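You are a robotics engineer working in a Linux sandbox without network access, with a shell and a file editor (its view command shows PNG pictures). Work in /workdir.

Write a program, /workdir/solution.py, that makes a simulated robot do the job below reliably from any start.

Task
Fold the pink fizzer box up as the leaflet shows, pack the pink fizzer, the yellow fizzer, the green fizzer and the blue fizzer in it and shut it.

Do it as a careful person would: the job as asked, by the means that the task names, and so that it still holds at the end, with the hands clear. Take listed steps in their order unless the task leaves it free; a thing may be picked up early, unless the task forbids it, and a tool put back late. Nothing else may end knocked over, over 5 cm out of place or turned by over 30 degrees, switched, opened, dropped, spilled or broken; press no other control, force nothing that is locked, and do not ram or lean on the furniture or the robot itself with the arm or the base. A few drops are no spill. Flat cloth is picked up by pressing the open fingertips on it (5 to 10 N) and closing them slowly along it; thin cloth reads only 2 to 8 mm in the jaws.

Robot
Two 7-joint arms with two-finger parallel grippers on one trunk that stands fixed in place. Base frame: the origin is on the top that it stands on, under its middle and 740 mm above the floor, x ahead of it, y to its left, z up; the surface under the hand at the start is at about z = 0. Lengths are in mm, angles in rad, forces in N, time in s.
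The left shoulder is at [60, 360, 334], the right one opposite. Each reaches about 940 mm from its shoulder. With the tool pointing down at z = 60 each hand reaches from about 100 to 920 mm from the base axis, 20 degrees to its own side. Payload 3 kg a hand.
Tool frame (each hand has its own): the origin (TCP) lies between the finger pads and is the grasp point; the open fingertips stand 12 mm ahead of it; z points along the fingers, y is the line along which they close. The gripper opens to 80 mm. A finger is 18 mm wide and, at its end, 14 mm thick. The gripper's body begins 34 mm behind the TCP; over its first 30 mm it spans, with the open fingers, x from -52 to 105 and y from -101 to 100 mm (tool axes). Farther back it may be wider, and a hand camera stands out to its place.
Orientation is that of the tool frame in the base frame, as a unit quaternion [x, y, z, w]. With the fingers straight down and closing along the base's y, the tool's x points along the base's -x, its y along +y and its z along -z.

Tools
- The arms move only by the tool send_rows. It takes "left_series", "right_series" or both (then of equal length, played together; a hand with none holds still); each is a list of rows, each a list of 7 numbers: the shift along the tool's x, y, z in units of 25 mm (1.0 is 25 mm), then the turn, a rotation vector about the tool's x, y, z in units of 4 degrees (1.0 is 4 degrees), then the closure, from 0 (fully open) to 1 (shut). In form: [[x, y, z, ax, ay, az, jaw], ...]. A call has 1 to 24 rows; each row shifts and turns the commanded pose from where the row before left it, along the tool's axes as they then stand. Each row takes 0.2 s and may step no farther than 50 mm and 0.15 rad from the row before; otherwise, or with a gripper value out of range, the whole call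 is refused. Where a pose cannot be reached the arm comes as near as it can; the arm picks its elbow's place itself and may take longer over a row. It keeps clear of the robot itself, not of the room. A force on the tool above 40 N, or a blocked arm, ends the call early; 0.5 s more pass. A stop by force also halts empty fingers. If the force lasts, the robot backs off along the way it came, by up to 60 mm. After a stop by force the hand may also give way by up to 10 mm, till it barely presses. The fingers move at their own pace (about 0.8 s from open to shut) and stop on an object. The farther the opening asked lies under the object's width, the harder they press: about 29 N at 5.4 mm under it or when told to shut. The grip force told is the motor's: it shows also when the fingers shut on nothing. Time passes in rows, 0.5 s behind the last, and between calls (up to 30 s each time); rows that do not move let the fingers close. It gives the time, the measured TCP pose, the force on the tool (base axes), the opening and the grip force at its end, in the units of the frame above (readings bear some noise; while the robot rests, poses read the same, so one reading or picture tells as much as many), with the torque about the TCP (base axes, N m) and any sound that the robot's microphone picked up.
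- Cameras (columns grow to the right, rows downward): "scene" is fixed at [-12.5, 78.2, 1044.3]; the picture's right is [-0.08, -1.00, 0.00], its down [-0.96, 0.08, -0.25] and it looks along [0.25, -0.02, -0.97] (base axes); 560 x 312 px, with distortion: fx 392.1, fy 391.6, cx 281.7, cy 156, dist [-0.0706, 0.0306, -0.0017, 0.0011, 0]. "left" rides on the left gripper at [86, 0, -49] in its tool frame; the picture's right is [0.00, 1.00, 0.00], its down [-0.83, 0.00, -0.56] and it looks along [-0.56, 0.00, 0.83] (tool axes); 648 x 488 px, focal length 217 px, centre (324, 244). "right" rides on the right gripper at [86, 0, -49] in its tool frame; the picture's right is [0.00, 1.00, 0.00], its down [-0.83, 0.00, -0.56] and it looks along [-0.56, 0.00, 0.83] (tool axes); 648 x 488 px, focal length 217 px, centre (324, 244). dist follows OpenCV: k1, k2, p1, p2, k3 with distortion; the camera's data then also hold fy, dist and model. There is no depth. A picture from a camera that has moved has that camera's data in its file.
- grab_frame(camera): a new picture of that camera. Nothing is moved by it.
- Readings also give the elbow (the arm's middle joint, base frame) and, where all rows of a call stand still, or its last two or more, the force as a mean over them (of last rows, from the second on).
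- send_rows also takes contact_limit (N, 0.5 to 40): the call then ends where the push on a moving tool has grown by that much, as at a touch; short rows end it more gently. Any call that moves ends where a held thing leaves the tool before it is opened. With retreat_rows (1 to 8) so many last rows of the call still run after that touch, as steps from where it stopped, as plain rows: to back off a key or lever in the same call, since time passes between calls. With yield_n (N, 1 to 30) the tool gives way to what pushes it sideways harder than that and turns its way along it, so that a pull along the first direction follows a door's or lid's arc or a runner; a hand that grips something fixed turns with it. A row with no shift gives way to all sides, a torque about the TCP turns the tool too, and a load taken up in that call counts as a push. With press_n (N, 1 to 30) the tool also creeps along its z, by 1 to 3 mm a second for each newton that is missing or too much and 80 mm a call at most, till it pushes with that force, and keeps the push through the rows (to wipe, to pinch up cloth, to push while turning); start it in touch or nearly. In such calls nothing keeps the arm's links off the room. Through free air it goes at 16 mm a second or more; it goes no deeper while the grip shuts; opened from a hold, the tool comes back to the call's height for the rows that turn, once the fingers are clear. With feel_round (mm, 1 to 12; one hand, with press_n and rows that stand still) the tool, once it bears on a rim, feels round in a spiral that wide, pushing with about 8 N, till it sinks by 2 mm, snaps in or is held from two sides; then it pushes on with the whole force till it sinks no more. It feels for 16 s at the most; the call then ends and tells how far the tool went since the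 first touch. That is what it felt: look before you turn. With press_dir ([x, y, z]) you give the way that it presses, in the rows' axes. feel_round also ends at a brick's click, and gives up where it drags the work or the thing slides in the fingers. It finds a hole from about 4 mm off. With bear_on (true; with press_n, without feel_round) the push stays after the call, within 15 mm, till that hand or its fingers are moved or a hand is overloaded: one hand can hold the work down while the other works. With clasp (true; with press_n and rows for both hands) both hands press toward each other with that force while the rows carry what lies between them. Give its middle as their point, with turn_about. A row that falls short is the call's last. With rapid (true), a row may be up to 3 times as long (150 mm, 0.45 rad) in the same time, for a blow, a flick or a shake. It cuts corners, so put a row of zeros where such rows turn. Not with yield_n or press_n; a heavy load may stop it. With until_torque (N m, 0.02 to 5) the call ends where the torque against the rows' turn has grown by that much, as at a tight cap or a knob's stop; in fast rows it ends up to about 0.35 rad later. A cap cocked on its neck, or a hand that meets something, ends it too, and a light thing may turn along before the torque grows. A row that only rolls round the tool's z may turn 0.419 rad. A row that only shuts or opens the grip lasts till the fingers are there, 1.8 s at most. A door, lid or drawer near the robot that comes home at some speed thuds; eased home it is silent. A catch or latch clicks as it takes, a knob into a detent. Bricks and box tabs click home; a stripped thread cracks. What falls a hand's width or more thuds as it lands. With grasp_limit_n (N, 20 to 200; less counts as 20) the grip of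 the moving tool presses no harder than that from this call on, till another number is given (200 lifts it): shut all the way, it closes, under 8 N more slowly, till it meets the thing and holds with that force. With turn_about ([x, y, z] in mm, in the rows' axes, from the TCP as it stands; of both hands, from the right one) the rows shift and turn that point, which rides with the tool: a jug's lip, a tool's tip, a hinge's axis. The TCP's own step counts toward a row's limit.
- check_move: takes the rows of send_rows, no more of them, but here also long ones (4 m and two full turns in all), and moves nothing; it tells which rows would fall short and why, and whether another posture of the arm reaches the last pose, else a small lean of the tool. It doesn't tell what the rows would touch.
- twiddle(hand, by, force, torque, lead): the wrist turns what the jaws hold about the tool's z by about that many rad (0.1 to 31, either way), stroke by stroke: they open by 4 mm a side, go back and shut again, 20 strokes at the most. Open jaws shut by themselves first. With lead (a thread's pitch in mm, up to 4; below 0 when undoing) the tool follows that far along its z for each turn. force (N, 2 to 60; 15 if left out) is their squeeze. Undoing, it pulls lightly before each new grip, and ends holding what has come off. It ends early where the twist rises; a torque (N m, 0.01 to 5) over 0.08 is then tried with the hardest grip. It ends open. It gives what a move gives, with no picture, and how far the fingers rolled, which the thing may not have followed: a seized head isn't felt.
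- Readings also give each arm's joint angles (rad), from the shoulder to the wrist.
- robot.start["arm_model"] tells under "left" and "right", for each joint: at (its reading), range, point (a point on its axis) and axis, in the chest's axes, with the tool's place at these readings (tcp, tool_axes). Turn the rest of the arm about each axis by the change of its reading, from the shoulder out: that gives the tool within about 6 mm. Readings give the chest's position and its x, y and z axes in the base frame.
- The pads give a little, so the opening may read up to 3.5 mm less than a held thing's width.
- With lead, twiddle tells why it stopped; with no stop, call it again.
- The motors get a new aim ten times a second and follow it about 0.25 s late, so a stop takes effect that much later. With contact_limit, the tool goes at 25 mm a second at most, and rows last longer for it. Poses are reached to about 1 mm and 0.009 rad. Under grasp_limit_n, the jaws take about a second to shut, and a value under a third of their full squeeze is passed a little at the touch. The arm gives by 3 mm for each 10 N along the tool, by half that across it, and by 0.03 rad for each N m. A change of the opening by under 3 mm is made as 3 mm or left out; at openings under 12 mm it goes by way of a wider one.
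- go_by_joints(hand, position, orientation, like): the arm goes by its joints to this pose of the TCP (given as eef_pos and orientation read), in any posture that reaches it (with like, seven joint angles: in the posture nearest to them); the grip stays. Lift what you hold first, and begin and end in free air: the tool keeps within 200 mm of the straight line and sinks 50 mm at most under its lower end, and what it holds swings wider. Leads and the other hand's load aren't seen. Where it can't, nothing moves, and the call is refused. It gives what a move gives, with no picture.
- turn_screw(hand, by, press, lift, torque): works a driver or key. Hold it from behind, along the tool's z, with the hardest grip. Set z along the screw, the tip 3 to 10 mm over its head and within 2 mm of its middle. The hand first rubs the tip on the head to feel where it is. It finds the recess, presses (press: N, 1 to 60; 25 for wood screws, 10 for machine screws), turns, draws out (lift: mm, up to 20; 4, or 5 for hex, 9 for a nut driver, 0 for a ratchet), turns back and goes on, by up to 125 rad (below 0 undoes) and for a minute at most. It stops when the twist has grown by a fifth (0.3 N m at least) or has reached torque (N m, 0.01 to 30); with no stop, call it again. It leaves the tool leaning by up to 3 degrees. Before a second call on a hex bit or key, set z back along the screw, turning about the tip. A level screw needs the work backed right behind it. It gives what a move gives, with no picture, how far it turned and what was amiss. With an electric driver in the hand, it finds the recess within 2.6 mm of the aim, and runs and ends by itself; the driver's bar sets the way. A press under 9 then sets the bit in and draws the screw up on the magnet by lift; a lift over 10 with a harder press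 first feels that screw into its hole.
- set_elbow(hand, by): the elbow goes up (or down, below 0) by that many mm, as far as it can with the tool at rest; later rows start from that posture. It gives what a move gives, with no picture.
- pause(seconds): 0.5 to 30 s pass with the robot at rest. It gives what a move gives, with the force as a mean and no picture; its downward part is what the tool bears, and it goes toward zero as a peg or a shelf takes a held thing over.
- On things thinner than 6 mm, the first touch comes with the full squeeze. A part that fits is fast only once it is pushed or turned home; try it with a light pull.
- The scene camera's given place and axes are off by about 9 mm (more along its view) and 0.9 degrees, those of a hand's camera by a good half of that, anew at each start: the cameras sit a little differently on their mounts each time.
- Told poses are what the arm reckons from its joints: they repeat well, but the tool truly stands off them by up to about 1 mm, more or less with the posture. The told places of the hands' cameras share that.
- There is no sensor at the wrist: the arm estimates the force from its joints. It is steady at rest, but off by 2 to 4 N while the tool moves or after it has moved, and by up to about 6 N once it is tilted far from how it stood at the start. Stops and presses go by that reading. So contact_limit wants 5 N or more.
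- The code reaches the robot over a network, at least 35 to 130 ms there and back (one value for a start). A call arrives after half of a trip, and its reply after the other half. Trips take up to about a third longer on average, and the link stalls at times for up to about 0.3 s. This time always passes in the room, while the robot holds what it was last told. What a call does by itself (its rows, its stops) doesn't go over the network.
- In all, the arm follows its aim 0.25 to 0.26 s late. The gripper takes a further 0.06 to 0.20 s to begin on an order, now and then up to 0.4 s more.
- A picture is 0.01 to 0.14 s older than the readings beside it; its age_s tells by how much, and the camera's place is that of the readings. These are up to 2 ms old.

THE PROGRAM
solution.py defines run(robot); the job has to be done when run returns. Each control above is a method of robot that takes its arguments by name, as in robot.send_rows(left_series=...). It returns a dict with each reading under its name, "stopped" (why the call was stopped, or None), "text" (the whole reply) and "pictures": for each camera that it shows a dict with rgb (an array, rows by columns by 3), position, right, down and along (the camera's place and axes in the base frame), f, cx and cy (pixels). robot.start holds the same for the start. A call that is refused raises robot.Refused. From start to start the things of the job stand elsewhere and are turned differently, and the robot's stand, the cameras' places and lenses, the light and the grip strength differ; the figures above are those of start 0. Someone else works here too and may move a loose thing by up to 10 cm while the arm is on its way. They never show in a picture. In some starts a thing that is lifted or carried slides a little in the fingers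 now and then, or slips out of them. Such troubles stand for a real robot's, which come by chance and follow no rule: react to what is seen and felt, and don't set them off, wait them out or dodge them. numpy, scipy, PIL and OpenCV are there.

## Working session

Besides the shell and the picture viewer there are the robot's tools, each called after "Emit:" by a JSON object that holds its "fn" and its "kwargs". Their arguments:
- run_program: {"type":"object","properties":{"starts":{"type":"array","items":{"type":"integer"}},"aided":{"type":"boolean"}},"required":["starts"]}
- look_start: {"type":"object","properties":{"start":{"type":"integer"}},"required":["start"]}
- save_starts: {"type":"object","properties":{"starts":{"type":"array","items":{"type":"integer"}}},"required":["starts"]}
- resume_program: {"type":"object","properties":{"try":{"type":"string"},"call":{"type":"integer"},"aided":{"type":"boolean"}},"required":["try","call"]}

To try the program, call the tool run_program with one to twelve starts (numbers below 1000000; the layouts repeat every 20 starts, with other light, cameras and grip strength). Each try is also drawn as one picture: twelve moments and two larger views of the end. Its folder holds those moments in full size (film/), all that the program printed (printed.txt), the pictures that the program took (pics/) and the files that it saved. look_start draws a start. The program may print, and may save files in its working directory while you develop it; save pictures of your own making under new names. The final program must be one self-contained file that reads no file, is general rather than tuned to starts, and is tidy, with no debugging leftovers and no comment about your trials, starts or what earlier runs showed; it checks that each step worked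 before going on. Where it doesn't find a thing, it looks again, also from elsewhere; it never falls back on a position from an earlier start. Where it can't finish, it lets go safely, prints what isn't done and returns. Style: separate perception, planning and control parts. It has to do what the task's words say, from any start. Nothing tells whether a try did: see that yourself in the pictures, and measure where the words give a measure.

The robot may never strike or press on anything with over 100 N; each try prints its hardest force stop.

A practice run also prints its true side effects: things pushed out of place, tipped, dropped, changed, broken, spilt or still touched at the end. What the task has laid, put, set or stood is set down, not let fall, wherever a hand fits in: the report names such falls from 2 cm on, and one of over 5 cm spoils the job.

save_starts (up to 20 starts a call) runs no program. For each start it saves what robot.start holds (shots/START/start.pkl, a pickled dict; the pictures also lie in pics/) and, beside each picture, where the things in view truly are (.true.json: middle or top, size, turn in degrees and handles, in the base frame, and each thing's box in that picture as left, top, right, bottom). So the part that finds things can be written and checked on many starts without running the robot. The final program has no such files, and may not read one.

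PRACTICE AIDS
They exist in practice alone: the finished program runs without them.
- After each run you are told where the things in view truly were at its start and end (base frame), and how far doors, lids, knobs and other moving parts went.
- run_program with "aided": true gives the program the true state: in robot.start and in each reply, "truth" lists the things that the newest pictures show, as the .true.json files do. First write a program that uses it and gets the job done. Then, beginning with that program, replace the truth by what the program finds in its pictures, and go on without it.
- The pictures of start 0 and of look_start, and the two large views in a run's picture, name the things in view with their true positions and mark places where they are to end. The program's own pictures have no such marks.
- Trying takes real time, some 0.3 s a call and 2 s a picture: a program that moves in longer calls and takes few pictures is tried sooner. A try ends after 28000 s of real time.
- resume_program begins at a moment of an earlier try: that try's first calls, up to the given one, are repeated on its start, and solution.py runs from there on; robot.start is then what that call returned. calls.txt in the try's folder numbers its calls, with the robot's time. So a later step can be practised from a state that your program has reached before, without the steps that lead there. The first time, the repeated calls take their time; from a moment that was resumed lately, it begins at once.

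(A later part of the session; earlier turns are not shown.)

Emit:
{"fn": "run_program", "kwargs": {"starts": [23,24,26,28], "aided": true}}

```text
start 23: the program ran to its end; ended at 1037 s after 509 calls; force stops 0; side effects: none; picture: runs/104_start23/film.png
truly, at the start (base frame, mm): pink fizzer box middle [323.0, -66.0, 2.0], turned -164.0 degrees; pink fizzer middle [316.0, 192.0, 13.0], turned 63.0 degrees; pink fizzer box inside top [323.0, -68.0, 3.0], turned -164.0 degrees; yellow fizzer middle [350.0, 259.0, 13.0], turned 63.0 degrees; green fizzer middle [248.0, 226.0, 13.0], turned 63.0 degrees; blue fizzer middle [283.0, 294.0, 13.0], turned 63.0 degrees; fizzer box leaflet middle [591.0, 219.0, 133.0], turned -86.0 degrees; pink fizzer box left side middle [422.0, -38.0, 2.0], turned to 0.0 degrees (shut 90.0, open 0.0); pink fizzer box left back ear middle [448.0, -129.0, 2.0], turned to 0.0 degrees (shut 90.0, open 0.0); pink fizzer box left front ear middle [394.0, 56.0, 2.0], turned to -0.0 degrees (shut 90.0, open 0.0); fizzer tray middle [299.0, 243.0, 6.0], turned 63.0 degrees; pink fizzer box left lid wing middle [465.0, -222.0, 2.0], turned to 0.0 degrees (shut 90.0, open 0.0)
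truly, at the end (base frame, mm): pink fizzer box inside top [328.0, -111.0, 3.0], turned -177.0 degrees; pink fizzer box back wall middle [332.0, -183.0, 23.0], turned to 90.0 degrees (shut 90.0, open 0.0); pink fizzer box lid middle [328.0, -114.0, 41.0], turned to 92.7 degrees (shut 90.0, open 0.0); pink fizzer box left side middle [409.0, -105.0, 23.0], turned to 89.7 degrees (shut 90.0, open 0.0); pink fizzer box wall top middle [323.0, -38.0, 45.0], turned to 83.0 degrees (shut 90.0, open 0.0); pink fizzer box front wall middle [323.0, -35.0, 23.0], turned to 89.4 degrees (shut 90.0, open 0.0); fizzer tray middle [298.0, 251.0, 6.0], turned 63.0 degrees; pink fizzer box inner wall middle [324.0, -42.0, 24.0], turned to 96.0 degrees (shut 90.0, open 0.0); pink fizzer box right side middle [246.0, -114.0, 23.0], turned to 89.4 degrees (shut 90.0, open 0.0); fizzer box leaflet middle [591.0, 219.0, 133.0], turned -86.0 degrees; purple t-shirt middle [626.0, -372.0, 30.0], its own corners (two of the hem, then the upper outer ends) [[594.0, -383.0, 9.0], [620.0, -390.0, 1.0], [684.0, -458.0, 1.0], [599.0, -272.0, 2.0]], the middle of its top edge [670.0, -355.0, 2.0], 21% lying open
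truly, parts that move: pink fizzer box left side turns from 90 (shut) to 0 (open) degrees: 0 at the start, 0 to 140 on the way, 89.7 at the end; pink fizzer box left back ear turns from 90 (shut) to 0 (open) degrees: 0 at the start, -8.2 to 151.3 on the way, 89.6 at the end; pink fizzer box left front ear turns from 90 (shut) to 0 (open) degrees: -0 at the start, -7.9 to 142.7 on the way, 89.5 at the end; pink fizzer box left lid wing turns from 90 (shut) to 0 (open) degrees: 0 at the start, 0 to 157.3 on the way, 93.6 at the end; pink fizzer box inner wall turns from 90 (shut) to 0 (open) degrees: 0 at the start, 0 to 107.1 on the way, 96 at the end; pink fizzer box wall top turns from 90 (shut) to 0 (open) degrees: -0 at the start, -0 to 98.3 on the way, 83 at the end; pink fizzer box front wall turns from 90 (shut) to 0 (open) degrees: -0 at the start, -0.1 to 90.7 on the way, 89.4 at the end; pink fizzer box lid turns from 90 (shut) to 0 (open) degrees: 0 at the start, -0.1 to 92.7 on the way, 92.7 at the end
The box is folded, packed and shut.

start 24: the program ran to its end; ended at 1184 s after 636 calls; force stops 2, the hardest at 54 N; side effects: none; picture: runs/104_start24/film.png
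truly, at the start (base frame, mm): pink fizzer box middle [332.0, -112.0, 2.0], turned 158.0 degrees; pink fizzer middle [304.0, 299.0, 13.0], turned -144.0 degrees; pink fizzer box inside top [331.0, -113.0, 3.0], turned 158.0 degrees; yellow fizzer middle [242.0, 255.0, 13.0], turned -144.0 degrees; green fizzer middle [348.0, 237.0, 13.0], turned -144.0 degrees; blue fizzer middle [286.0, 193.0, 13.0], turned -144.0 degrees; pink fizzer box left front ear middle [464.0, -60.0, 2.0], turned to -0.0 degrees (shut 90.0, open 0.0); fizzer box leaflet middle [571.0, 227.0, 133.0], turned -84.0 degrees; pink fizzer box inner wall middle [387.0, 23.0, 2.0], turned to 0.0 degrees (shut 90.0, open 0.0); pink fizzer box wall top middle [378.0, 0.0, 2.0], turned to -0.0 degrees (shut 90.0, open 0.0); pink fizzer box front wall middle [368.0, -23.0, 2.0], turned to -0.0 degrees (shut 90.0, open 0.0); pink fizzer box left side middle [427.0, -151.0, 2.0], turned to 0.0 degrees (shut 90.0, open 0.0); pink fizzer box left back ear middle [391.0, -239.0, 2.0], turned to 0.0 degrees (shut 90.0, open 0.0); pink fizzer box right front ear middle [274.0, 18.0, 2.0], turned to -0.0 degrees (shut 90.0, open 0.0); fizzer tray middle [295.0, 246.0, 6.0], turned -144.0 degrees; pink fizzer box back wall middle [296.0, -200.0, 2.0], turned to -0.0 degrees (shut 90.0, open 0.0)
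truly, at the end (base frame, mm): pink fizzer box inside top [317.0, -85.0, 3.0], turned -171.0 degrees; pink fizzer box back wall middle [328.0, -158.0, 23.0], turned to 87.1 degrees (shut 90.0, open 0.0); pink fizzer box wall top middle [306.0, -13.0, 45.0], turned to 83.0 degrees (shut 90.0, open 0.0); pink fizzer box lid middle [318.0, -91.0, 44.0], turned to 93.4 degrees (shut 90.0, open 0.0); pink fizzer box left lid wing middle [394.0, -76.0, 28.0], turned to 87.5 degrees (shut 90.0, open 0.0); pink fizzer box front wall middle [305.0, -10.0, 23.0], turned to 89.4 degrees (shut 90.0, open 0.0); pink fizzer box left side middle [397.0, -71.0, 23.0], turned to 89.5 degrees (shut 90.0, open 0.0); pink fizzer box inner wall middle [307.0, -17.0, 24.0], turned to 95.9 degrees (shut 90.0, open 0.0); pink fizzer box lid flap middle [307.0, -22.0, 26.0], turned to 86.1 degrees (shut 90.0, open 0.0); fizzer tray middle [298.0, 250.0, 6.0], turned -144.0 degrees; fizzer box leaflet middle [571.0, 227.0, 133.0], turned -84.0 degrees; pink fizzer box right side middle [236.0, -96.0, 23.0], turned to 89.4 degrees (shut 90.0, open 0.0); purple t-shirt middle [626.0, -372.0, 31.0], its own corners (two of the hem, then the upper outer ends) [[594.0, -383.0, 9.0], [620.0, -390.0, 1.0], [684.0, -458.0, 1.0], [599.0, -272.0, 2.0]], the middle of its top edge [670.0, -355.0, 2.0], 21% lying open
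truly, parts that move: pink fizzer box left front ear turns from 90 (shut) to 0 (open) degrees: -0 at the start, -0.2 to 143.9 on the way, 89.5 at the end; pink fizzer box inner wall turns from 90 (shut) to 0 (open) degrees: 0 at the start, 0 to 110.1 on the way, 95.9 at the end; pink fizzer box wall top turns from 90 (shut) to 0 (open) degrees: -0 at the start, -0 to 98.2 on the way, 83 at the end; pink fizzer box front wall turns from 90 (shut) to 0 (open) degrees: -0 at the start, -0.1 to 90.7 on the way, 89.4 at the end; pink fizzer box left side turns from 90 (shut) to 0 (open) degrees: 0 at the start, -0.1 to 134.4 on the way, 89.5 at the end; pink fizzer box left back ear turns from 90 (shut) to 0 (open) degrees: 0 at the start, -0.2 to 148.6 on the way, 89.3 at the end; pink fizzer box right front ear turns from 90 (shut) to 0 (open) degrees: -0 at the start, -9.4 to 146.9 on the way, 89.9 at the end; pink fizzer box back wall turns from 90 (shut) to 0 (open) degrees: -0 at the start, -1.3 to 90.6 on the way, 87.1 at the end
While rolling the front wall over: stopped in row 5 (left hand): the force on the tool passed its limit at 54 N (the readings are from after the stop); the commanded pose is now the measured one
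While folding the right lid wing up: stopped in row 4 (left hand): the force on the tool passed its limit at 40 N (the readings are from after the stop); the commanded pose is now the measured one
The box is folded, packed and shut.

start 26: the program ran to its end; ended at 1242 s after 637 calls; force stops 2, the hardest at 40 N; side effects: none; picture: runs/104_start26/film.png
truly, at the start (base frame, mm): pink fizzer box middle [234.0, -74.0, 2.0], turned 157.0 degrees; pink fizzer middle [323.0, 290.0, 13.0], turned 141.0 degrees; pink fizzer box inside top [233.0, -76.0, 3.0], turned 157.0 degrees; yellow fizzer middle [264.0, 338.0, 13.0], turned 141.0 degrees; green fizzer middle [275.0, 231.0, 13.0], turned 141.0 degrees; blue fizzer middle [216.0, 278.0, 13.0], turned 141.0 degrees; fizzer box leaflet middle [547.0, 188.0, 133.0], turned -81.0 degrees; pink fizzer box left front ear middle [366.0, -24.0, 2.0], turned to -0.0 degrees (shut 90.0, open 0.0); pink fizzer box inner wall middle [290.0, 60.0, 2.0], turned to 0.0 degrees (shut 90.0, open 0.0); pink fizzer box wall top middle [280.0, 37.0, 2.0], turned to -0.0 degrees (shut 90.0, open 0.0); pink fizzer box front wall middle [271.0, 14.0, 2.0], turned to -0.0 degrees (shut 90.0, open 0.0); pink fizzer box left side middle [329.0, -114.0, 2.0], turned to 0.0 degrees (shut 90.0, open 0.0); fizzer tray middle [269.0, 284.0, 6.0], turned 141.0 degrees
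truly, at the end (base frame, mm): pink fizzer box inside top [310.0, -94.0, 3.0], turned -160.0 degrees; pink fizzer box back wall middle [335.0, -163.0, 23.0], turned to 87.1 degrees (shut 90.0, open 0.0); pink fizzer box lid middle [312.0, -99.0, 44.0], turned to 93.1 degrees (shut 90.0, open 0.0); fizzer box leaflet middle [547.0, 188.0, 133.0], turned -81.0 degrees; pink fizzer box wall top middle [285.0, -25.0, 45.0], turned to 85.0 degrees (shut 90.0, open 0.0); pink fizzer box left lid wing middle [382.0, -70.0, 28.0], turned to 91.9 degrees (shut 90.0, open 0.0); pink fizzer box left side middle [386.0, -64.0, 23.0], turned to 89.7 degrees (shut 90.0, open 0.0); pink fizzer box front wall middle [284.0, -22.0, 23.0], turned to 89.3 degrees (shut 90.0, open 0.0); pink fizzer box lid flap middle [288.0, -33.0, 27.0], turned to 86.4 degrees (shut 90.0, open 0.0); pink fizzer box inner wall middle [286.0, -29.0, 24.0], turned to 94.0 degrees (shut 90.0, open 0.0); pink fizzer box right lid wing middle [240.0, -123.0, 28.0], turned to 93.9 degrees (shut 90.0, open 0.0); pink fizzer box right side middle [233.0, -120.0, 23.0], turned to 89.4 degrees (shut 90.0, open 0.0); fizzer tray middle [269.0, 292.0, 6.0], turned 141.0 degrees; purple t-shirt middle [573.0, -419.0, 28.0], its own corners (two of the hem, then the upper outer ends) [[545.0, -433.0, 7.0], [570.0, -440.0, 1.0], [634.0, -508.0, 1.0], [549.0, -322.0, 2.0]], the middle of its top edge [619.0, -405.0, 2.0], 22% lying open
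truly, parts that move: pink fizzer box left front ear turns from 90 (shut) to 0 (open) degrees: -0 at the start, -9.1 to 144.6 on the way, 89.5 at the end; pink fizzer box inner wall turns from 90 (shut) to 0 (open) degrees: 0 at the start, 0 to 109.7 on the way, 94 at the end; pink fizzer box wall top turns from 90 (shut) to 0 (open) degrees: -0 at the start, -0 to 98.3 on the way, 85 at the end; pink fizzer box front wall turns from 90 (shut) to 0 (open) degrees: -0 at the start, -0.1 to 90.7 on the way, 89.3 at the end; pink fizzer box left side turns from 90 (shut) to 0 (open) degrees: 0 at the start, 0 to 140.6 on the way, 89.7 at the end; pink fizzer box left back ear turns from 90 (shut) to 0 (open) degrees: 0 at the start, -9.5 to 151.4 on the way, 89.4 at the end; pink fizzer box left lid wing turns from 90 (shut) to 0 (open) degrees: 0 at the start, 0 to 158 on the way, 91.9 at the end; pink fizzer box back wall turns from 90 (shut) to 0 (open) degrees: -0 at the start, -1.4 to 90.6 on the way, 87.1 at the end
While folding the right side up: stopped in row 4 (left hand): the force on the tool passed its limit at 40 N (the readings are from after the stop); the commanded pose is now the measured one
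While packing the green fizzer: the green fizzer is no longer where it was
While dragging the box to where the arms have room: stopped in row 4 (right hand): the force on the tool passed its limit at 40 N (the readings are from after the stop); the commanded pose is now the measured one
The box is folded, packed and shut.

start 28: the program ran to its end; ended at 952 s after 530 calls; force stops 5, the hardest at 41 N; side effects: none; picture: runs/104_start28/film.png
truly, at the start (base frame, mm): pink fizzer box middle [352.0, -74.0, 2.0], turned -167.0 degrees; pink fizzer middle [313.0, 299.0, 13.0], turned -116.0 degrees; pink fizzer box inside top [352.0, -75.0, 3.0], turned -167.0 degrees; yellow fizzer middle [280.0, 231.0, 13.0], turned -116.0 degrees; green fizzer middle [381.0, 266.0, 13.0], turned -116.0 degrees; blue fizzer middle [349.0, 198.0, 13.0], turned -116.0 degrees; pink fizzer box left side middle [453.0, -51.0, 2.0], turned to 0.0 degrees (shut 90.0, open 0.0); pink fizzer box left front ear middle [431.0, 44.0, 2.0], turned to -0.0 degrees (shut 90.0, open 0.0); fizzer box leaflet middle [579.0, 228.0, 133.0], turned -88.0 degrees; pink fizzer box left back ear middle [473.0, -144.0, 2.0], turned to 0.0 degrees (shut 90.0, open 0.0); pink fizzer box front wall middle [331.0, 20.0, 2.0], turned to -0.0 degrees (shut 90.0, open 0.0); pink fizzer box wall top middle [326.0, 44.0, 2.0], turned to -0.0 degrees (shut 90.0, open 0.0); pink fizzer box left lid wing middle [484.0, -238.0, 2.0], turned to 0.0 degrees (shut 90.0, open 0.0); pink fizzer box back wall middle [373.0, -167.0, 2.0], turned to -0.0 degrees (shut 90.0, open 0.0); pink fizzer box inner wall middle [320.0, 68.0, 2.0], turned to 0.0 degrees (shut 90.0, open 0.0);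 pink fizzer box lid middle [392.0, -256.0, 2.0], turned to 0.0 degrees (shut 90.0, open 0.0)
truly, at the end (base frame, mm): pink fizzer box middle [324.0, -211.0, 2.0], turned 178.0 degrees; pink fizzer middle [313.0, 299.0, 13.0], turned -116.0 degrees; pink fizzer box inside top [324.0, -213.0, 3.0], turned 178.0 degrees; yellow fizzer middle [280.0, 231.0, 13.0], turned -116.0 degrees; green fizzer middle [381.0, 266.0, 13.0], turned -116.0 degrees; blue fizzer middle [349.0, 198.0, 13.0], turned -116.0 degrees; pink fizzer box left side middle [408.0, -214.0, 23.0], turned to 83.4 degrees (shut 90.0, open 0.0); pink fizzer box left back ear middle [382.0, -291.0, 26.0], turned to 72.4 degrees (shut 90.0, open 0.0); pink fizzer box left front ear middle [383.0, -140.0, 26.0], turned to 85.0 degrees (shut 90.0, open 0.0); pink fizzer box inner wall middle [327.0, -102.0, 38.0], turned to 36.9 degrees (shut 90.0, open 0.0); pink fizzer box right back ear middle [253.0, -281.0, 31.0], turned to 87.9 degrees (shut 90.0, open 0.0); pink fizzer box right front ear middle [259.0, -136.0, 33.0], turned to 83.4 degrees (shut 90.0, open 0.0); pink fizzer box front wall middle [326.0, -116.0, 7.0], turned to 13.9 degrees (shut 90.0, open 0.0); pink fizzer box wall top middle [327.0, -95.0, 15.0], turned to 62.5 degrees (shut 90.0, open 0.0); pink fizzer box back wall middle [321.0, -307.0, 2.0], turned to -0.0 degrees (shut 90.0, open 0.0); fizzer tray middle [331.0, 249.0, 6.0], turned -116.0 degrees
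truly, parts that move: pink fizzer box left side turns from 90 (shut) to 0 (open) degrees: 0 at the start, 0 to 140.1 on the way, 83.4 at the end; pink fizzer box left front ear turns from 90 (shut) to 0 (open) degrees: -0 at the start, -8 to 146.6 on the way, 85 at the end; pink fizzer box left back ear turns from 90 (shut) to 0 (open) degrees: 0 at the start, -8.4 to 151.1 on the way, 72.4 at the end; pink fizzer box front wall turns from 90 (shut) to 0 (open) degrees: -0 at the start, -0.1 to 90.7 on the way, 13.9 at the end; pink fizzer box wall top turns from 90 (shut) to 0 (open) degrees: -0 at the start, -0.1 to 115.7 on the way, 62.5 at the end; pink fizzer box left lid wing turns from 90 (shut) to 0 (open) degrees: 0 at the start, -0.1 to 0.4 on the way, 0.2 at the end; pink fizzer box back wall turns from 90 (shut) to 0 (open) degrees: -0 at the start, -0.7 to 0.4 on the way, -0 at the end; pink fizzer box inner wall turns from 90 (shut) to 0 (open) degrees: 0 at the start, 0 to 96.7 on the way, 36.9 at the end
While folding the right side up: stopped in row 3 (left hand): the force on the tool passed its limit at 40 N (the readings are from after the stop); the commanded pose is now the measured one
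While raising the front wall: stopped in row 5 (left hand): the force on the tool passed its limit at 40 N (the readings are from after the stop); the commanded pose is now the measured one
While rolling the front wall over: stopped in row 5 (left hand): the force on the tool passed its limit at 41 N (the readings are from after the stop); the commanded pose is now the measured one
While raising the front wall: stopped in row 7 (left hand): the force on the tool passed its limit at 40 N (the readings are from after the stop); the commanded pose is now the measured one
While raising the front wall: stopped in row 7 (left hand): the force on the tool passed its limit at 40 N (the readings are from after the stop); the commanded pose is now the measured one
While rolling the front wall over: the hand found nothing to bear on
Stopped, because raising the front wall did not work. Not done: the front wall is not latched; the lid's wings and flap are not folded; the fizzers are not all packed; the lid is not shut.
```

```bash
cd /workdir && cut -c1-200 runs/104_start28/log.txt | grep -v -E "^   (gap|slide)"
```

```text
seen n=17 1.00 (352,-72,192) | err [ 0.1  1.5 -0.4]
== folding the left side up  rc lc
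   stayed [-0.9 -0.5 -0.1] 0.98
  push -26 -1.3 r[28.2 -0.1  2.6] w80 F[27  0  1] Ls=3 box=339,-77,2/-167/0
   HALT n=29 stopped in row 14 (left hand): the arm was blocked (hand on something outside); the comman
  up r[15.7 -0.3 17.7] w80 F[2 0 1] Ls=8 box=342,-77,2/-168/0
  up r[11.4  0.1 22.2] w80 F[1 0 0]
   HALT n=32 stopped in row 2 (left hand): the arm was blocked (arm near the other arm); the commanded 
   HALT n=33 stopped in row 3 (left hand): the arm was blocked (hand on something outside); the command
  prised box=349,-77,2/-168/0
  push -29 -0.5 r[26.1  0.1  4. ] w80 F[26  0  4] Ls=12 box=338,-79,2/-168/0
  up r[18.6 -0.7 22.6] w80 F[18 -1  8] Ls=40
  up r[13.8 -0.1 27.9] w80 F[14  0  7] Ls=49 box=338,-80,2/-168/0
  prised Ls=24 box=349,-76,2/-169/0
  fold r[20.5  0.4 27.1] w41 F[6 0 0] l[89.   0.2  1.1] w49 F[ 3 -3  8] Ls=47 box=346,-77,5/-168/2
seen n=56 0.99 (350,-75,191) Ls=21 | err [0.  1.5 0.3]
== shoving the blank to where the arms have room [ 28.1  -3.5 -14.1] ra la
   stayed [ 1.  -1.  -0.3] 0.95
  shoved r[  1.4 187.5   3.4] w80 F[-1  1 -1] Ls=24 box=324,-78,2/177/0
seen n=70 0.99 (324,-76,176) | err [ 0.5  1.2 -0.4]
== shoving the blank to where the arms have room [ -0. 120.  -0.] la ra
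   stayed [-0.2 -2.1 -0. ] 0.96
  shoved l[ 0.3 -6.5  3.4] w80 F[ 0 -1  0] box=317,-195,2/177/0
seen n=84 0.99 (317,-193,176) | err [ 0.7  1.2 -0.5]
== folding the right side up  lc rc
   stayed [-1.   1.9 -1. ] 0.97
  push -40 2.7 l[16.3  1.4  1.3] w80 F[26 -1  5] Ls=35 box=344,-198,2/176/0
  up l[13.8  1.  13. ] w80 F[24 -1  3] Rs=16 box=345,-198,2/176/0
  up l[11.6  1.1 18.9] w80 F[25 -2  6] Rs=25
  prised Rs=8 Ls=23 box=325,-199,2/178/0
   HALT n=104 stopped in row 3 (left hand): the force on the tool passed its limit at 40 N (the readings
   TROUBLE stopped in row 3 (left hand): the force on the tool passed i
seen n=111 0.99 (324,-198,178) Rs=8 Ls=17 LBe=3 | err [-0.3  0.6  0.2] Ls-6
== folding the right side up  la- rc
   stayed [-2.4  1.2 -0.2] 0.97
  fold l[-28.6   1.   23.3] w40 F[0 0 5] r[89.3  0.3  3.6] w49 F[4 0 1] Rs=134 box=336,-202,2/178/0
   HALT n=127 refused: it found no way there; nothing moved
seen n=131 0.99 (332,-201,177) Rs=81 | err [ 0.6  0.9 -0.1] Ls-5
== folding the left side up  rc la
   stayed [-1.5  0.4 -0. ] 0.98
  fold r[-26.8   0.8  24.3] w40 F[2 0 7] l[13.4  0.2  4.4] w60 F[ 2 -1 -1] Rs=80 Ls=140 LFe=-8 LBe=-8 box=329,-202,4/178/2
seen n=150 0.98 (333,-199,177) Ls=84 LBe=0 | err [ 0.3  1.6 -0.3]
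== turning the right front ear in  lc ra+
   stayed [ 0.4 -0.6  0. ] 0.98
  ear l[ 53.5 -56.5  20.9] w0 F[ 1 -1 -2] r[-45.4 226.9   3.8] w80 F[ 6 -1 21] Rs=77 RFe=141 Ls=83 LFe=-1 LBe=-1 box=333,-201,2/178/0
seen n=167 0.99 (332,-200,177) Rs=76 RFe=85 | err [-0.3  1.  -0.3]
== turning the left back ear in  ra la-
   stayed [-0.1 -0.6  0.1] 0.97
  ear r[-53.3  52.4  21. ] w0 F[0 1 0] l[  24.  -111.6    3.8] w80 F[-3 -2 13] Rs=82 RFe=84 Ls=78 LBe=151 box=328,-200,2/178/0
seen n=185 0.99 (328,-198,178) Rs=81 Ls=77 LBe=90 | err [0.3 1.2 0.3]
== dragging the box to where the arms have room [ 18. -36.  12.] rc la
   stayed [-0.8  0.3 -0. ] 0.91
  dragged r[-14.8  28.8  16. ] w3 F[ 0 -1  0] Rs=79 Ls=90 LBe=90 box=311,-163,2/-170/0
seen n=201 0.99 (311,-161,190) Ls=84 | err [0.4 1.3 0.2]
== turning the right back ear in  lc rd-
   stayed [0.  1.  0.1] 0.97
  ear l[55.8 51.9 21.2] w0 F[-2  0  0] r[-45.  226.6   3.6] w80 F[ 1 -2 19] Rs=77 RBe=150 Ls=83
seen n=219 0.99 (311,-161,190) Rs=75 RBe=90 | err [0.4 1.5 0.2]
== turning the left front ear in  la ra+
   stayed [1.  0.7 0.1] 0.98
  ear l[-51.5 -56.3  20.5] w0 F[0 0 0] r[ -0.7 199.1   3.6] w80 F[ 3 -1 15] Rs=74 RBe=89 LFe=144
seen n=236 0.99 (311,-161,190) Ls=79 LFe=85 | err [0.7 1.2 0.1]
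== raising the front wall  la ra
   stayed [-0.3 -0.1 -0.1] 0.97
   HALT n=246 stopped in row 5 (left hand): the force on the tool passed its limit at 40 N (the readings
   TROUBLE stopped in row 5 (left hand): the force on the tool passed i
seen n=253 0.99 (311,-162,190) Ls=83 | err [ 0.1  1.2 -0.5]
== raising the front wall  la ra
   stayed [-0.  -0.1 -0.2] 0.97
  raised l[ 30.7 -52.   72. ] w10 F[ 3 -1  0] r[  0.1 -45.6  15.7] w3 F[-1 -2  1] fw=67 wt=8 iw=6 Ls=90 LFe=88 box=311,-164,2/-169/0
seen n=274 0.99 (311,-162,190) fw=33 | err [ 0.3  1.5 -0.5]
== dragging the box to where the arms have room [-29.4  29.4 -19.6] rc la
   stayed [-1.3 -0.2  0.1] 0.93
  dragged r[ 16.7 -80.3  15.4] w3 F[1 0 0] fw=30 wt=1 iw=1 LFe=85 box=346,-188,2/171/0
seen n=290 0.98 (345,-185,171) | err [0.5 2.  0. ]
== rolling the front wall over  la rc
   stayed [-1.2 -0.5  0.1] 0.97
  tipped l[-3.5 -1.  36.4] w43 F[-1 -1  6] r[ -0.7 -45.4  15.9] w3 F[ 0 -1  0] fw=87 wt=91 iw=10 Rs=90 RFe=100 LFe=89 box=344,-188,2/172/0
  tucked l[-5.2 -0.8 18. ] w16 F[2 0 2] fw=89 wt=79 iw=87 Rs=88 RFe=90 Ls=88 box=345,-185,2/171/0
  rubbed l[-5.5 -1.  17.3] w16 F[ 8  7 29] fw=91 wt=76 iw=91 RFe=92 LFe=91 box=345,-185,1/171/0
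  pressed l[-8.5 -0.9 46.2] w0 F[-1  3 16] fw=52 wt=54 iw=69 Rs=90 RFe=90 Ls=90 LFe=88 box=345,-189,2/171/0
  tucked l[-8.2 -1.9 24.6] w23 F[ 0 -1  1] fw=47 wt=42 iw=47 Rs=69 RFe=69 Ls=83 LFe=85 box=340,-213,2/170/0
  rubbed l[-7.9 -2.1 24.1] w23 F[ 2  2 27] box=340,-213,2/170/1
  pressed l[-7.2 -0.4 40.8] w2 F[ 3  3 13] fw=0 wt=33 iw=60 box=337,-239,2/171/0
   HALT n=339 stopped in row 5 (left hand): the force on the tool passed its limit at 41 N (the readings
   TROUBLE stopped in row 5 (left hand): the force on the tool passed i
seen n=346 0.98 (323,-240,172) fw=13 wt=74 iw=8 Rs=81 RFe=81 | err [ 0.5  1.3 -0.3] wt+29 iw-32 RFe+12
== dragging the box to where the arms have room [  0.  -32.2   5.4] rc la
   stayed [-0.4 -0.2 -0. ] 0.93
  dragged r[ 1.8 14.5 15.5] w3 F[1 0 0] fw=15 wt=44 iw=41 Rs=79 Ls=90 box=328,-209,2/178/0
seen n=361 0.99 (327,-207,177) RFe=72 | err [-0.6  1.1 -0.1] wt+29 iw-32
== raising the front wall  la ra
   stayed [ 0.1 -0.2 -0.1] 0.96
  raised l[ 31.3 -51.8  71.8] w10 F[1 0 0] r[  0.4 -45.3  16.3] w3 F[1 0 2] box=328,-210,2/178/0
seen n=382 0.99 (327,-208,178) RFe=69 | err [-0.   1.4  0.1] wt+29 iw-32
== raising the front wall  la ra
   stayed [-0.5 -0.7 -0.1] 0.96
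   HALT n=392 stopped in row 7 (left hand): the force on the tool passed its limit at 40 N (the readings
   TROUBLE stopped in row 7 (left hand): the force on the tool passed i
seen n=399 0.99 (327,-208,178) | err [ 0.3  1.  -0.6] wt+29 iw-32
== raising the front wall  la rc
   stayed [-0.5  0.2 -0.1] 0.96
   HALT n=409 stopped in row 7 (left hand): the force on the tool passed its limit at 40 N (the readings
   TROUBLE stopped in row 7 (left hand): the force on the tool passed i
seen n=416 0.99 (326,-209,178) | err [-0.3  1.7 -0.3] wt+29 iw-32
== dragging the box to where the arms have room [-16.1   0.   -2.7] rc la
   stayed [-1.1  0.3 -0. ] 0.93
  dragged r[ 14.5 -29.   15.8] w3 F[0 0 0] box=342,-211,2/176/0
seen n=432 0.99 (342,-209,176) | err [0.4 1.3 0.2] wt+29 iw-32
== rolling the front wall over  la rc
   stayed [-1.3  0.3 -0. ] 0.97
  tipped l[-13.1   0.3  43. ] w42 F[14  4 13] r[  2.7 -48.4  15.8] w3 F[ 7 -9  0] fw=35 wt=86 Rs=81 RFe=114 LFe=113 box=343,-218,2/179/0
  tucked l[-3.5  0.5 16.9] w7 F[0 0 1] fw=10 wt=99 iw=72 Rs=76 RFe=95 Ls=84 LFe=95 box=343,-205,2/176/0
  rubbed l[-4.  -0.   6.3] w9 F[ 6  4 21] fw=0 wt=112 LFe=85 box=343,-205,1/176/0
   TROUBLE the hand found nothing to bear on
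seen n=471 0.98 (343,-181,173) fw=9 wt=101 Rs=74 RFe=91 Ls=72 LFe=90 LBe=86 | err [-0.7  0.5  0.3] iw-62 LBe+13
== dragging the box to where the arms have room [14.7 29.4  4.9] rc la
   stayed [-0.4 -0.3 -0.2] 0.88
  dragged r[-12.5 -47.3  15.7] w3 F[0 0 0] fw=14 wt=103 iw=68 Rs=63 RFe=91 Ls=90 LFe=99 LBe=72 box=326,-209,2/178/0
seen n=487 0.99 (324,-208,178) Rs=64 RFe=96 Ls=86 LFe=97 LBe=80 | err [-0.2  1.1  0.1] iw-59 LBe+8
== raising the front wall  la rc
   stayed [ 0.2 -0.1 -0.3] 0.94
  raised l[ 31.  -51.9  72. ] w10 F[ 1  0 -1] r[ -0.3 -45.6  15.8] w3 F[1 0 0] wt=63 iw=37 Rs=61 RFe=84 LFe=85 box=324,-211,2/178/0
seen n=508 0.99 (324,-209,178) fw=13 wt=96 iw=0 RFe=85 LFe=88 LBe=73 | err [0.  1.7 0.3] wt+33 iw-36
== raising the front wall  la rc
   stayed [-0.1  0.7 -0.2] 0.96
  raised l[ 31.3 -51.2  71.7] w10 F[ 0  1 -1] r[ -0.4 -45.5  16. ] w3 F[1 0 0] Rs=64
seen n=529 0.99 (323,-209,178) | err [-0.2  1.1  0.4] wt+33 iw-36
GIVE UP raising the front wall did not work
```

View /workdir/runs/104_start23/film.png

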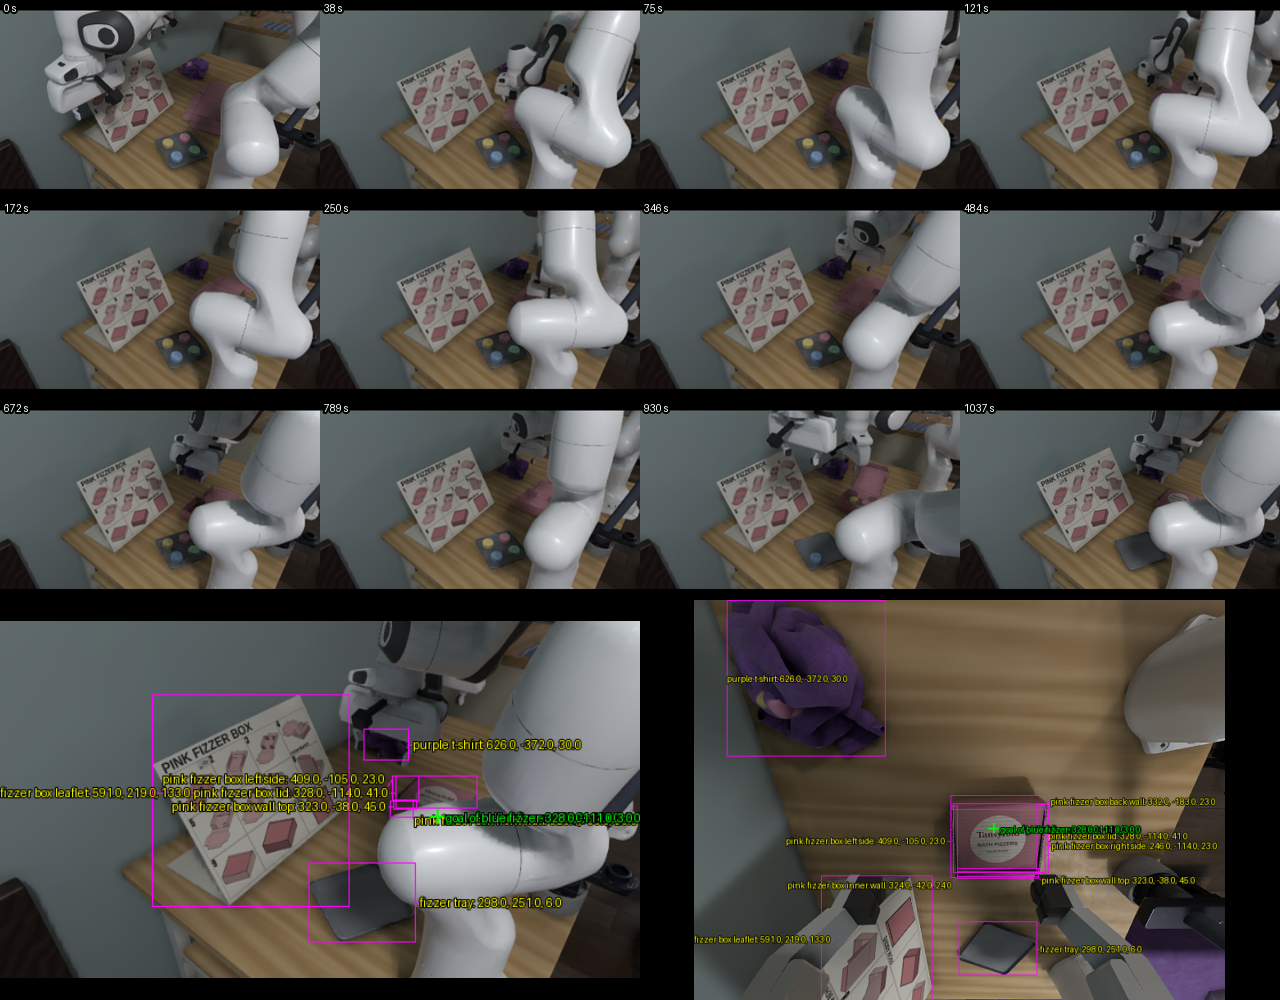

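```bash
cd /workdir && for s in 23 24 26; do echo "### $s"; grep -v -E "^   (gap|slide|stayed)" runs/104_start$s/log.txt | grep -E -B3 -A1 "HALT|TROUBLE|!" | cut -c1-170; done
```

```text
### 23
seen n=198 0.99 (345,-184,180) fw=31 Ls=84 | err [-0.6  0.8 -0.1]
== rolling the front wall over  la rc
  tipped l[-3.7 -0.  36.3] w45 F[ 0  1 10] r[  0.3 -44.9  16.2] w3 F[ 0  0 -1] fw=89 wt=86 iw=11 Rs=90 RFe=106 LFe=90 box=345,-185,2/-179/0
   HALT n=213 stopped in row 2 (left hand): the held thing left the tool; the commanded pose is now the 
  tucked l[-4.2 -0.8 18.5] w11 F[-1  1  3] wt=71 iw=104 Rs=88 RFe=90 Ls=88 box=346,-184,2/-179/0
   ! heard: click, click
  rubbed l[-4.  -1.1 15.9] w9 F[ 5  3 23] wt=80 iw=100 box=346,-185,2/-179/0
--
  down l[312.2 196.5  11.2] w58 F[-1 -2  2] bw=41 lid=9
  gripped l[312.1 196.6  11.4] w43 F[-1 -2  2]
  over l[ 297.3 -140.6   31.5] w43 F[1 0 1]
   HALT n=418 stopped in row 11 (left hand): the force on the tool changed by as much as was asked; the 
  set l[ 298.4 -141.1   14.1] w43 F[1 0 2] box=328,-110,1/-177/0
--
  down r[350.  260.1  10.1] w58 F[1 0 0] box=328,-110,2/-177/0
  gripped r[350.1 260.    9.9] w43 F[0 0 0]
  over r[ 359.  -136.7   31.5] w43 F[ 0  0 -1]
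   HALT n=436 stopped in row 15 (right hand): the force on the tool changed by as much as was asked; the
  set r[ 358.8 -136.5    8.7] w43 F[1 0 0] box=328,-110,1/-177/0
--
  down r[246.  226.2  10.7] w58 F[-1 -3  6] box=328,-110,2/-177/0
  gripped r[245.9 226.8  10.9] w43 F[0 0 5]
  over r[295.7 -90.8  31.4] w43 F[ 0 -1 -1]
   HALT n=454 stopped in row 14 (right hand): the force on the tool changed by as much as was asked; the
  set r[296.  -89.9   9.4] w43 F[ 0 -2  1] box=328,-110,1/-177/0
--
  down r[280.3 301.5  10.1] w58 F[1 0 0] box=328,-110,2/-177/0
  gripped r[279.7 302.2  10.2] w43 F[1 0 0]
  over r[355.4 -87.3  31.5] w43 F[ 0 -1 -1]
   HALT n=472 stopped in row 14 (right hand): the force on the tool changed by as much as was asked; the
  set r[355.  -88.    8.8] w43 F[ 2 -1  0] box=328,-110,1/-177/0
### 24
  tucked l[-5.3 -0.1 18.8] w12 F[ 2 -1  2] wt=72 iw=100 RFe=90 Ls=88 box=339,-192,2/176/0
  rubbed l[-4.9 -0.6 16.9] w12 F[ 9  6 28] wt=69 iw=105 box=339,-192,1/176/0
  pressed l[-8.4  0.2 45.7] w0 F[ 3  3 17] fw=53 wt=51 iw=73 Rs=90 Ls=90 box=339,-192,2/175/0
   HALT n=262 stopped in row 5 (left hand): the force on the tool passed its limit at 54 N (the readings
   TROUBLE stopped in row 5 (left hand): the force on the tool passed i
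seen n=269 0.98 (339,-198,175) fw=41 wt=86 iw=94 Rs=84 LBe=86 | err [-0.5  1.4  0.5] wt+31 iw+40
== rolling the front wall over  la rc
  tipped l[-17.4  -0.5  39.5] w40 F[4 1 1] r[  0.  -45.6  16.1] w3 F[ 3 -2  1] fw=82 wt=54 iw=60 Rs=85 RFe=88 box=339,-202,2/176/0
  tucked l[-4.4 -0.5 15.9] w9 F[ 1 -1  1] fw=90 wt=72 iw=108 Rs=88 RFe=90 box=340,-200,2/175/0
   ! heard: click, click
  rubbed l[-5.2 -0.9 13.1] w9 F[ 4  1 18] wt=80 iw=100 box=340,-201,2/175/0
--
  up l[ 8.9  1.2 11.5] w80 F[21 -2  2] Rw=19 Lw=34 box=371,-2,2/176/0
  up l[ 8.9  1.3 11.6] w80 F[21 -2  2]
  prised Rw=7 Lw=21 box=355,0,2/176/0
   HALT n=367 stopped in row 4 (left hand): the force on the tool passed its limit at 40 N (the readings
   TROUBLE stopped in row 4 (left hand): the force on the tool passed i
seen n=374 0.99 (354,1,176) Rw=5 LBe=89 Lw=18 | err [-0.7  1.3  0. ]
--
  down r[301.9 300.1  10.8] w58 F[1 2 2] Lw=86 box=336,-82,2/-172/0
  gripped r[302.  299.9  10.7] w43 F[0 0 4]
  over r[ 310.7 -113.3   31.9] w43 F[1 0 0]
   HALT n=529 stopped in row 14 (right hand): the force on the tool changed by as much as was asked; the
  set r[ 310.5 -113.6    9.7] w43 F[0 0 2] box=336,-82,1/-172/0
--
  down r[242.3 247.7  10.7] w58 F[1 0 3] box=336,-82,2/-172/0
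  gripped r[241.9 248.2  10.7] w43 F[1 0 4]
  over r[ 370.4 -104.8   31.7] w43 F[ 1 -1  0]
   HALT n=547 stopped in row 14 (right hand): the force on the tool changed by as much as was asked; the
  set r[ 369.9 -105.3    9.9] w43 F[1 0 1] box=336,-82,1/-172/0
--
  down r[354.2 230.7  10.7] w58 F[ 0 -1  7] box=336,-82,2/-172/0
  gripped r[354.8 230.8  10.5] w43 F[3 0 6]
  over r[362.3 -56.2  31.3] w43 F[1 0 0]
   HALT n=565 stopped in row 14 (right hand): the force on the tool changed by as much as was asked; the
  set r[362.6 -56.    9.5] w43 F[2 0 1] box=336,-82,1/-172/0
--
  down r[286.5 189.3  10.5] w58 F[ 0 -1  7] box=336,-82,2/-172/0
  gripped r[286.  189.4  10.5] w43 F[0 0 7]
  over r[298.7 -61.6  31.5] w43 F[0 0 0]
   HALT n=583 stopped in row 14 (right hand): the force on the tool changed by as much as was asked; the
  set r[298.5 -61.4   9.4] w43 F[1 0 0] box=336,-82,1/-172/0
### 26
  up r[11.5  0.7 22.5] w80 F[0 0 0] Ls=13 box=327,-188,2/-179/0
  prised box=328,-188,2/-179/0
  fold r[20.5  0.3 27.5] w41 F[ 7 -1  0] l[88.7  0.7  0.8] w48 F[ 8 -3  4] Ls=48 box=322,-188,2/-178/1
   HALT n=68 refused: it found no way there; nothing moved
seen n=72 0.99 (324,-188,181) Ls=21 | err [-0.2 -1.1  0.1]
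--
  up l[13.8  0.5 15.9] w80 F[24 -1  1] Rs=21 Ls=33 box=351,-188,2/-179/0
  up l[13.8  0.6 16. ] w80 F[24 -1  1]
  prised Rs=6 Ls=21 box=329,-190,2/-178/0
   HALT n=92 stopped in row 4 (left hand): the force on the tool passed its limit at 40 N (the readings
   TROUBLE stopped in row 4 (left hand): the force on the tool passed i
seen n=100 0.99 (328,-191,182) fl=3 Rs=8 Ls=16 LBe=3 | err [-0.3 -1.1  0.2]
--
seen n=228 0.99 (335,-193,181) fw=33 RBe=93 Ls=84 | err [-0.9 -1.1 -0.4]
== rolling the front wall over  la rc
  tipped l[-4.4 -0.4 36.8] w44 F[-1  0  6] r[ -0.4 -45.2  15.6] w3 F[ 1 -1  1] fw=91 wt=85 iw=11 Rs=90 RFe=106 LFe=90 box=334,-193,2/-178/0
   HALT n=243 stopped in row 2 (left hand): the held thing left the tool; the commanded pose is now the 
  tucked l[-4.2 -0.4 17.5] w9 F[1 0 0] wt=70 iw=110 Rs=88 RFe=90 Ls=88 box=334,-194,2/-178/0
   ! heard: click, click
  rubbed l[-4.5 -0.4 16.3] w9 F[ 2  1 11] wt=80 iw=100
--
  down r[321.8 288.4   7.5] w58 F[1 0 1] box=346,-87,2/-172/0
  gripped r[321.9 288.2   7.4] w43 F[1 0 1]
  over r[ 320.7 -119.8   31.9] w43 F[0 0 1]
   HALT n=507 stopped in row 15 (right hand): the force on the tool changed by as much as was asked; the
  set r[ 320.7 -120.3    6.1] w43 F[0 1 0] box=346,-87,1/-172/0
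--
  down r[259.1 338.3   8.5] w58 F[1 0 0] box=346,-87,2/-172/0
  gripped r[259.1 338.3   8.6] w43 F[1 0 1]
  over r[ 380.2 -112.5   31.8] w43 F[1 1 1]
   HALT n=526 stopped in row 12 (right hand): the force on the tool changed by as much as was asked; the
  set r[ 379.6 -112.2   11.9] w43 F[0 0 1] box=346,-87,1/-172/0
seen n=534 0.98 (347,-88,187) | err [ 1.2 -1.3 -0.4] iw-5 lid-5
   fizzers p[31 28] y[-31  32] g[  30 -329] b[  80 -380]
== packing the green fizzer  ra la
   TROUBLE the green fizzer is no longer where it was
seen n=544 0.97 (346,-88,187) | err [ 0.5 -1.7 -0.5] iw-5 lid-5
--
  down r[266.1 308.2   7.4] w58 F[-1  0  1] box=346,-87,2/-172/0
  gripped r[266.1 308.2   7.6] w43 F[-1  0  2]
  over r[314.4 -70.6  31.8] w43 F[0 0 0]
   HALT n=555 stopped in row 15 (right hand): the force on the tool changed by as much as was asked; the
  set r[314.  -70.2   6.4] w43 F[0 0 2] box=346,-87,1/-172/0
--
  down r[214.1 278.8  10.3] w58 F[ 0 -1  7] box=346,-87,2/-172/0
  gripped r[214.  278.7  10.6] w43 F[0 0 6]
  over r[373.2 -63.1  31.1] w43 F[1 0 1]
   HALT n=573 stopped in row 14 (right hand): the force on the tool changed by as much as was asked; the
  set r[372.7 -62.6   9.5] w43 F[0 0 1] box=346,-87,1/-172/0
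seen n=581 0.98 (346,-88,187) LBe=93 | err [ 0.5 -1.8 -0.4] iw-5 bw+6 lid-7
   fizzers p[30 27] y[-32  32] g[ 30 -23] b[-31 -25]
== dragging the box to where the arms have room [38.2  0.  12.7] rc la
   HALT n=586 stopped in row 4 (right hand): the force on the tool passed its limit at 40 N (the reading
   TROUBLE stopped in row 4 (right hand): the force on the tool passed 
seen n=593 0.98 (347,-88,187) | err [ 1.  -1.5 -0.4] iw-5 bw+6 lid-7
```

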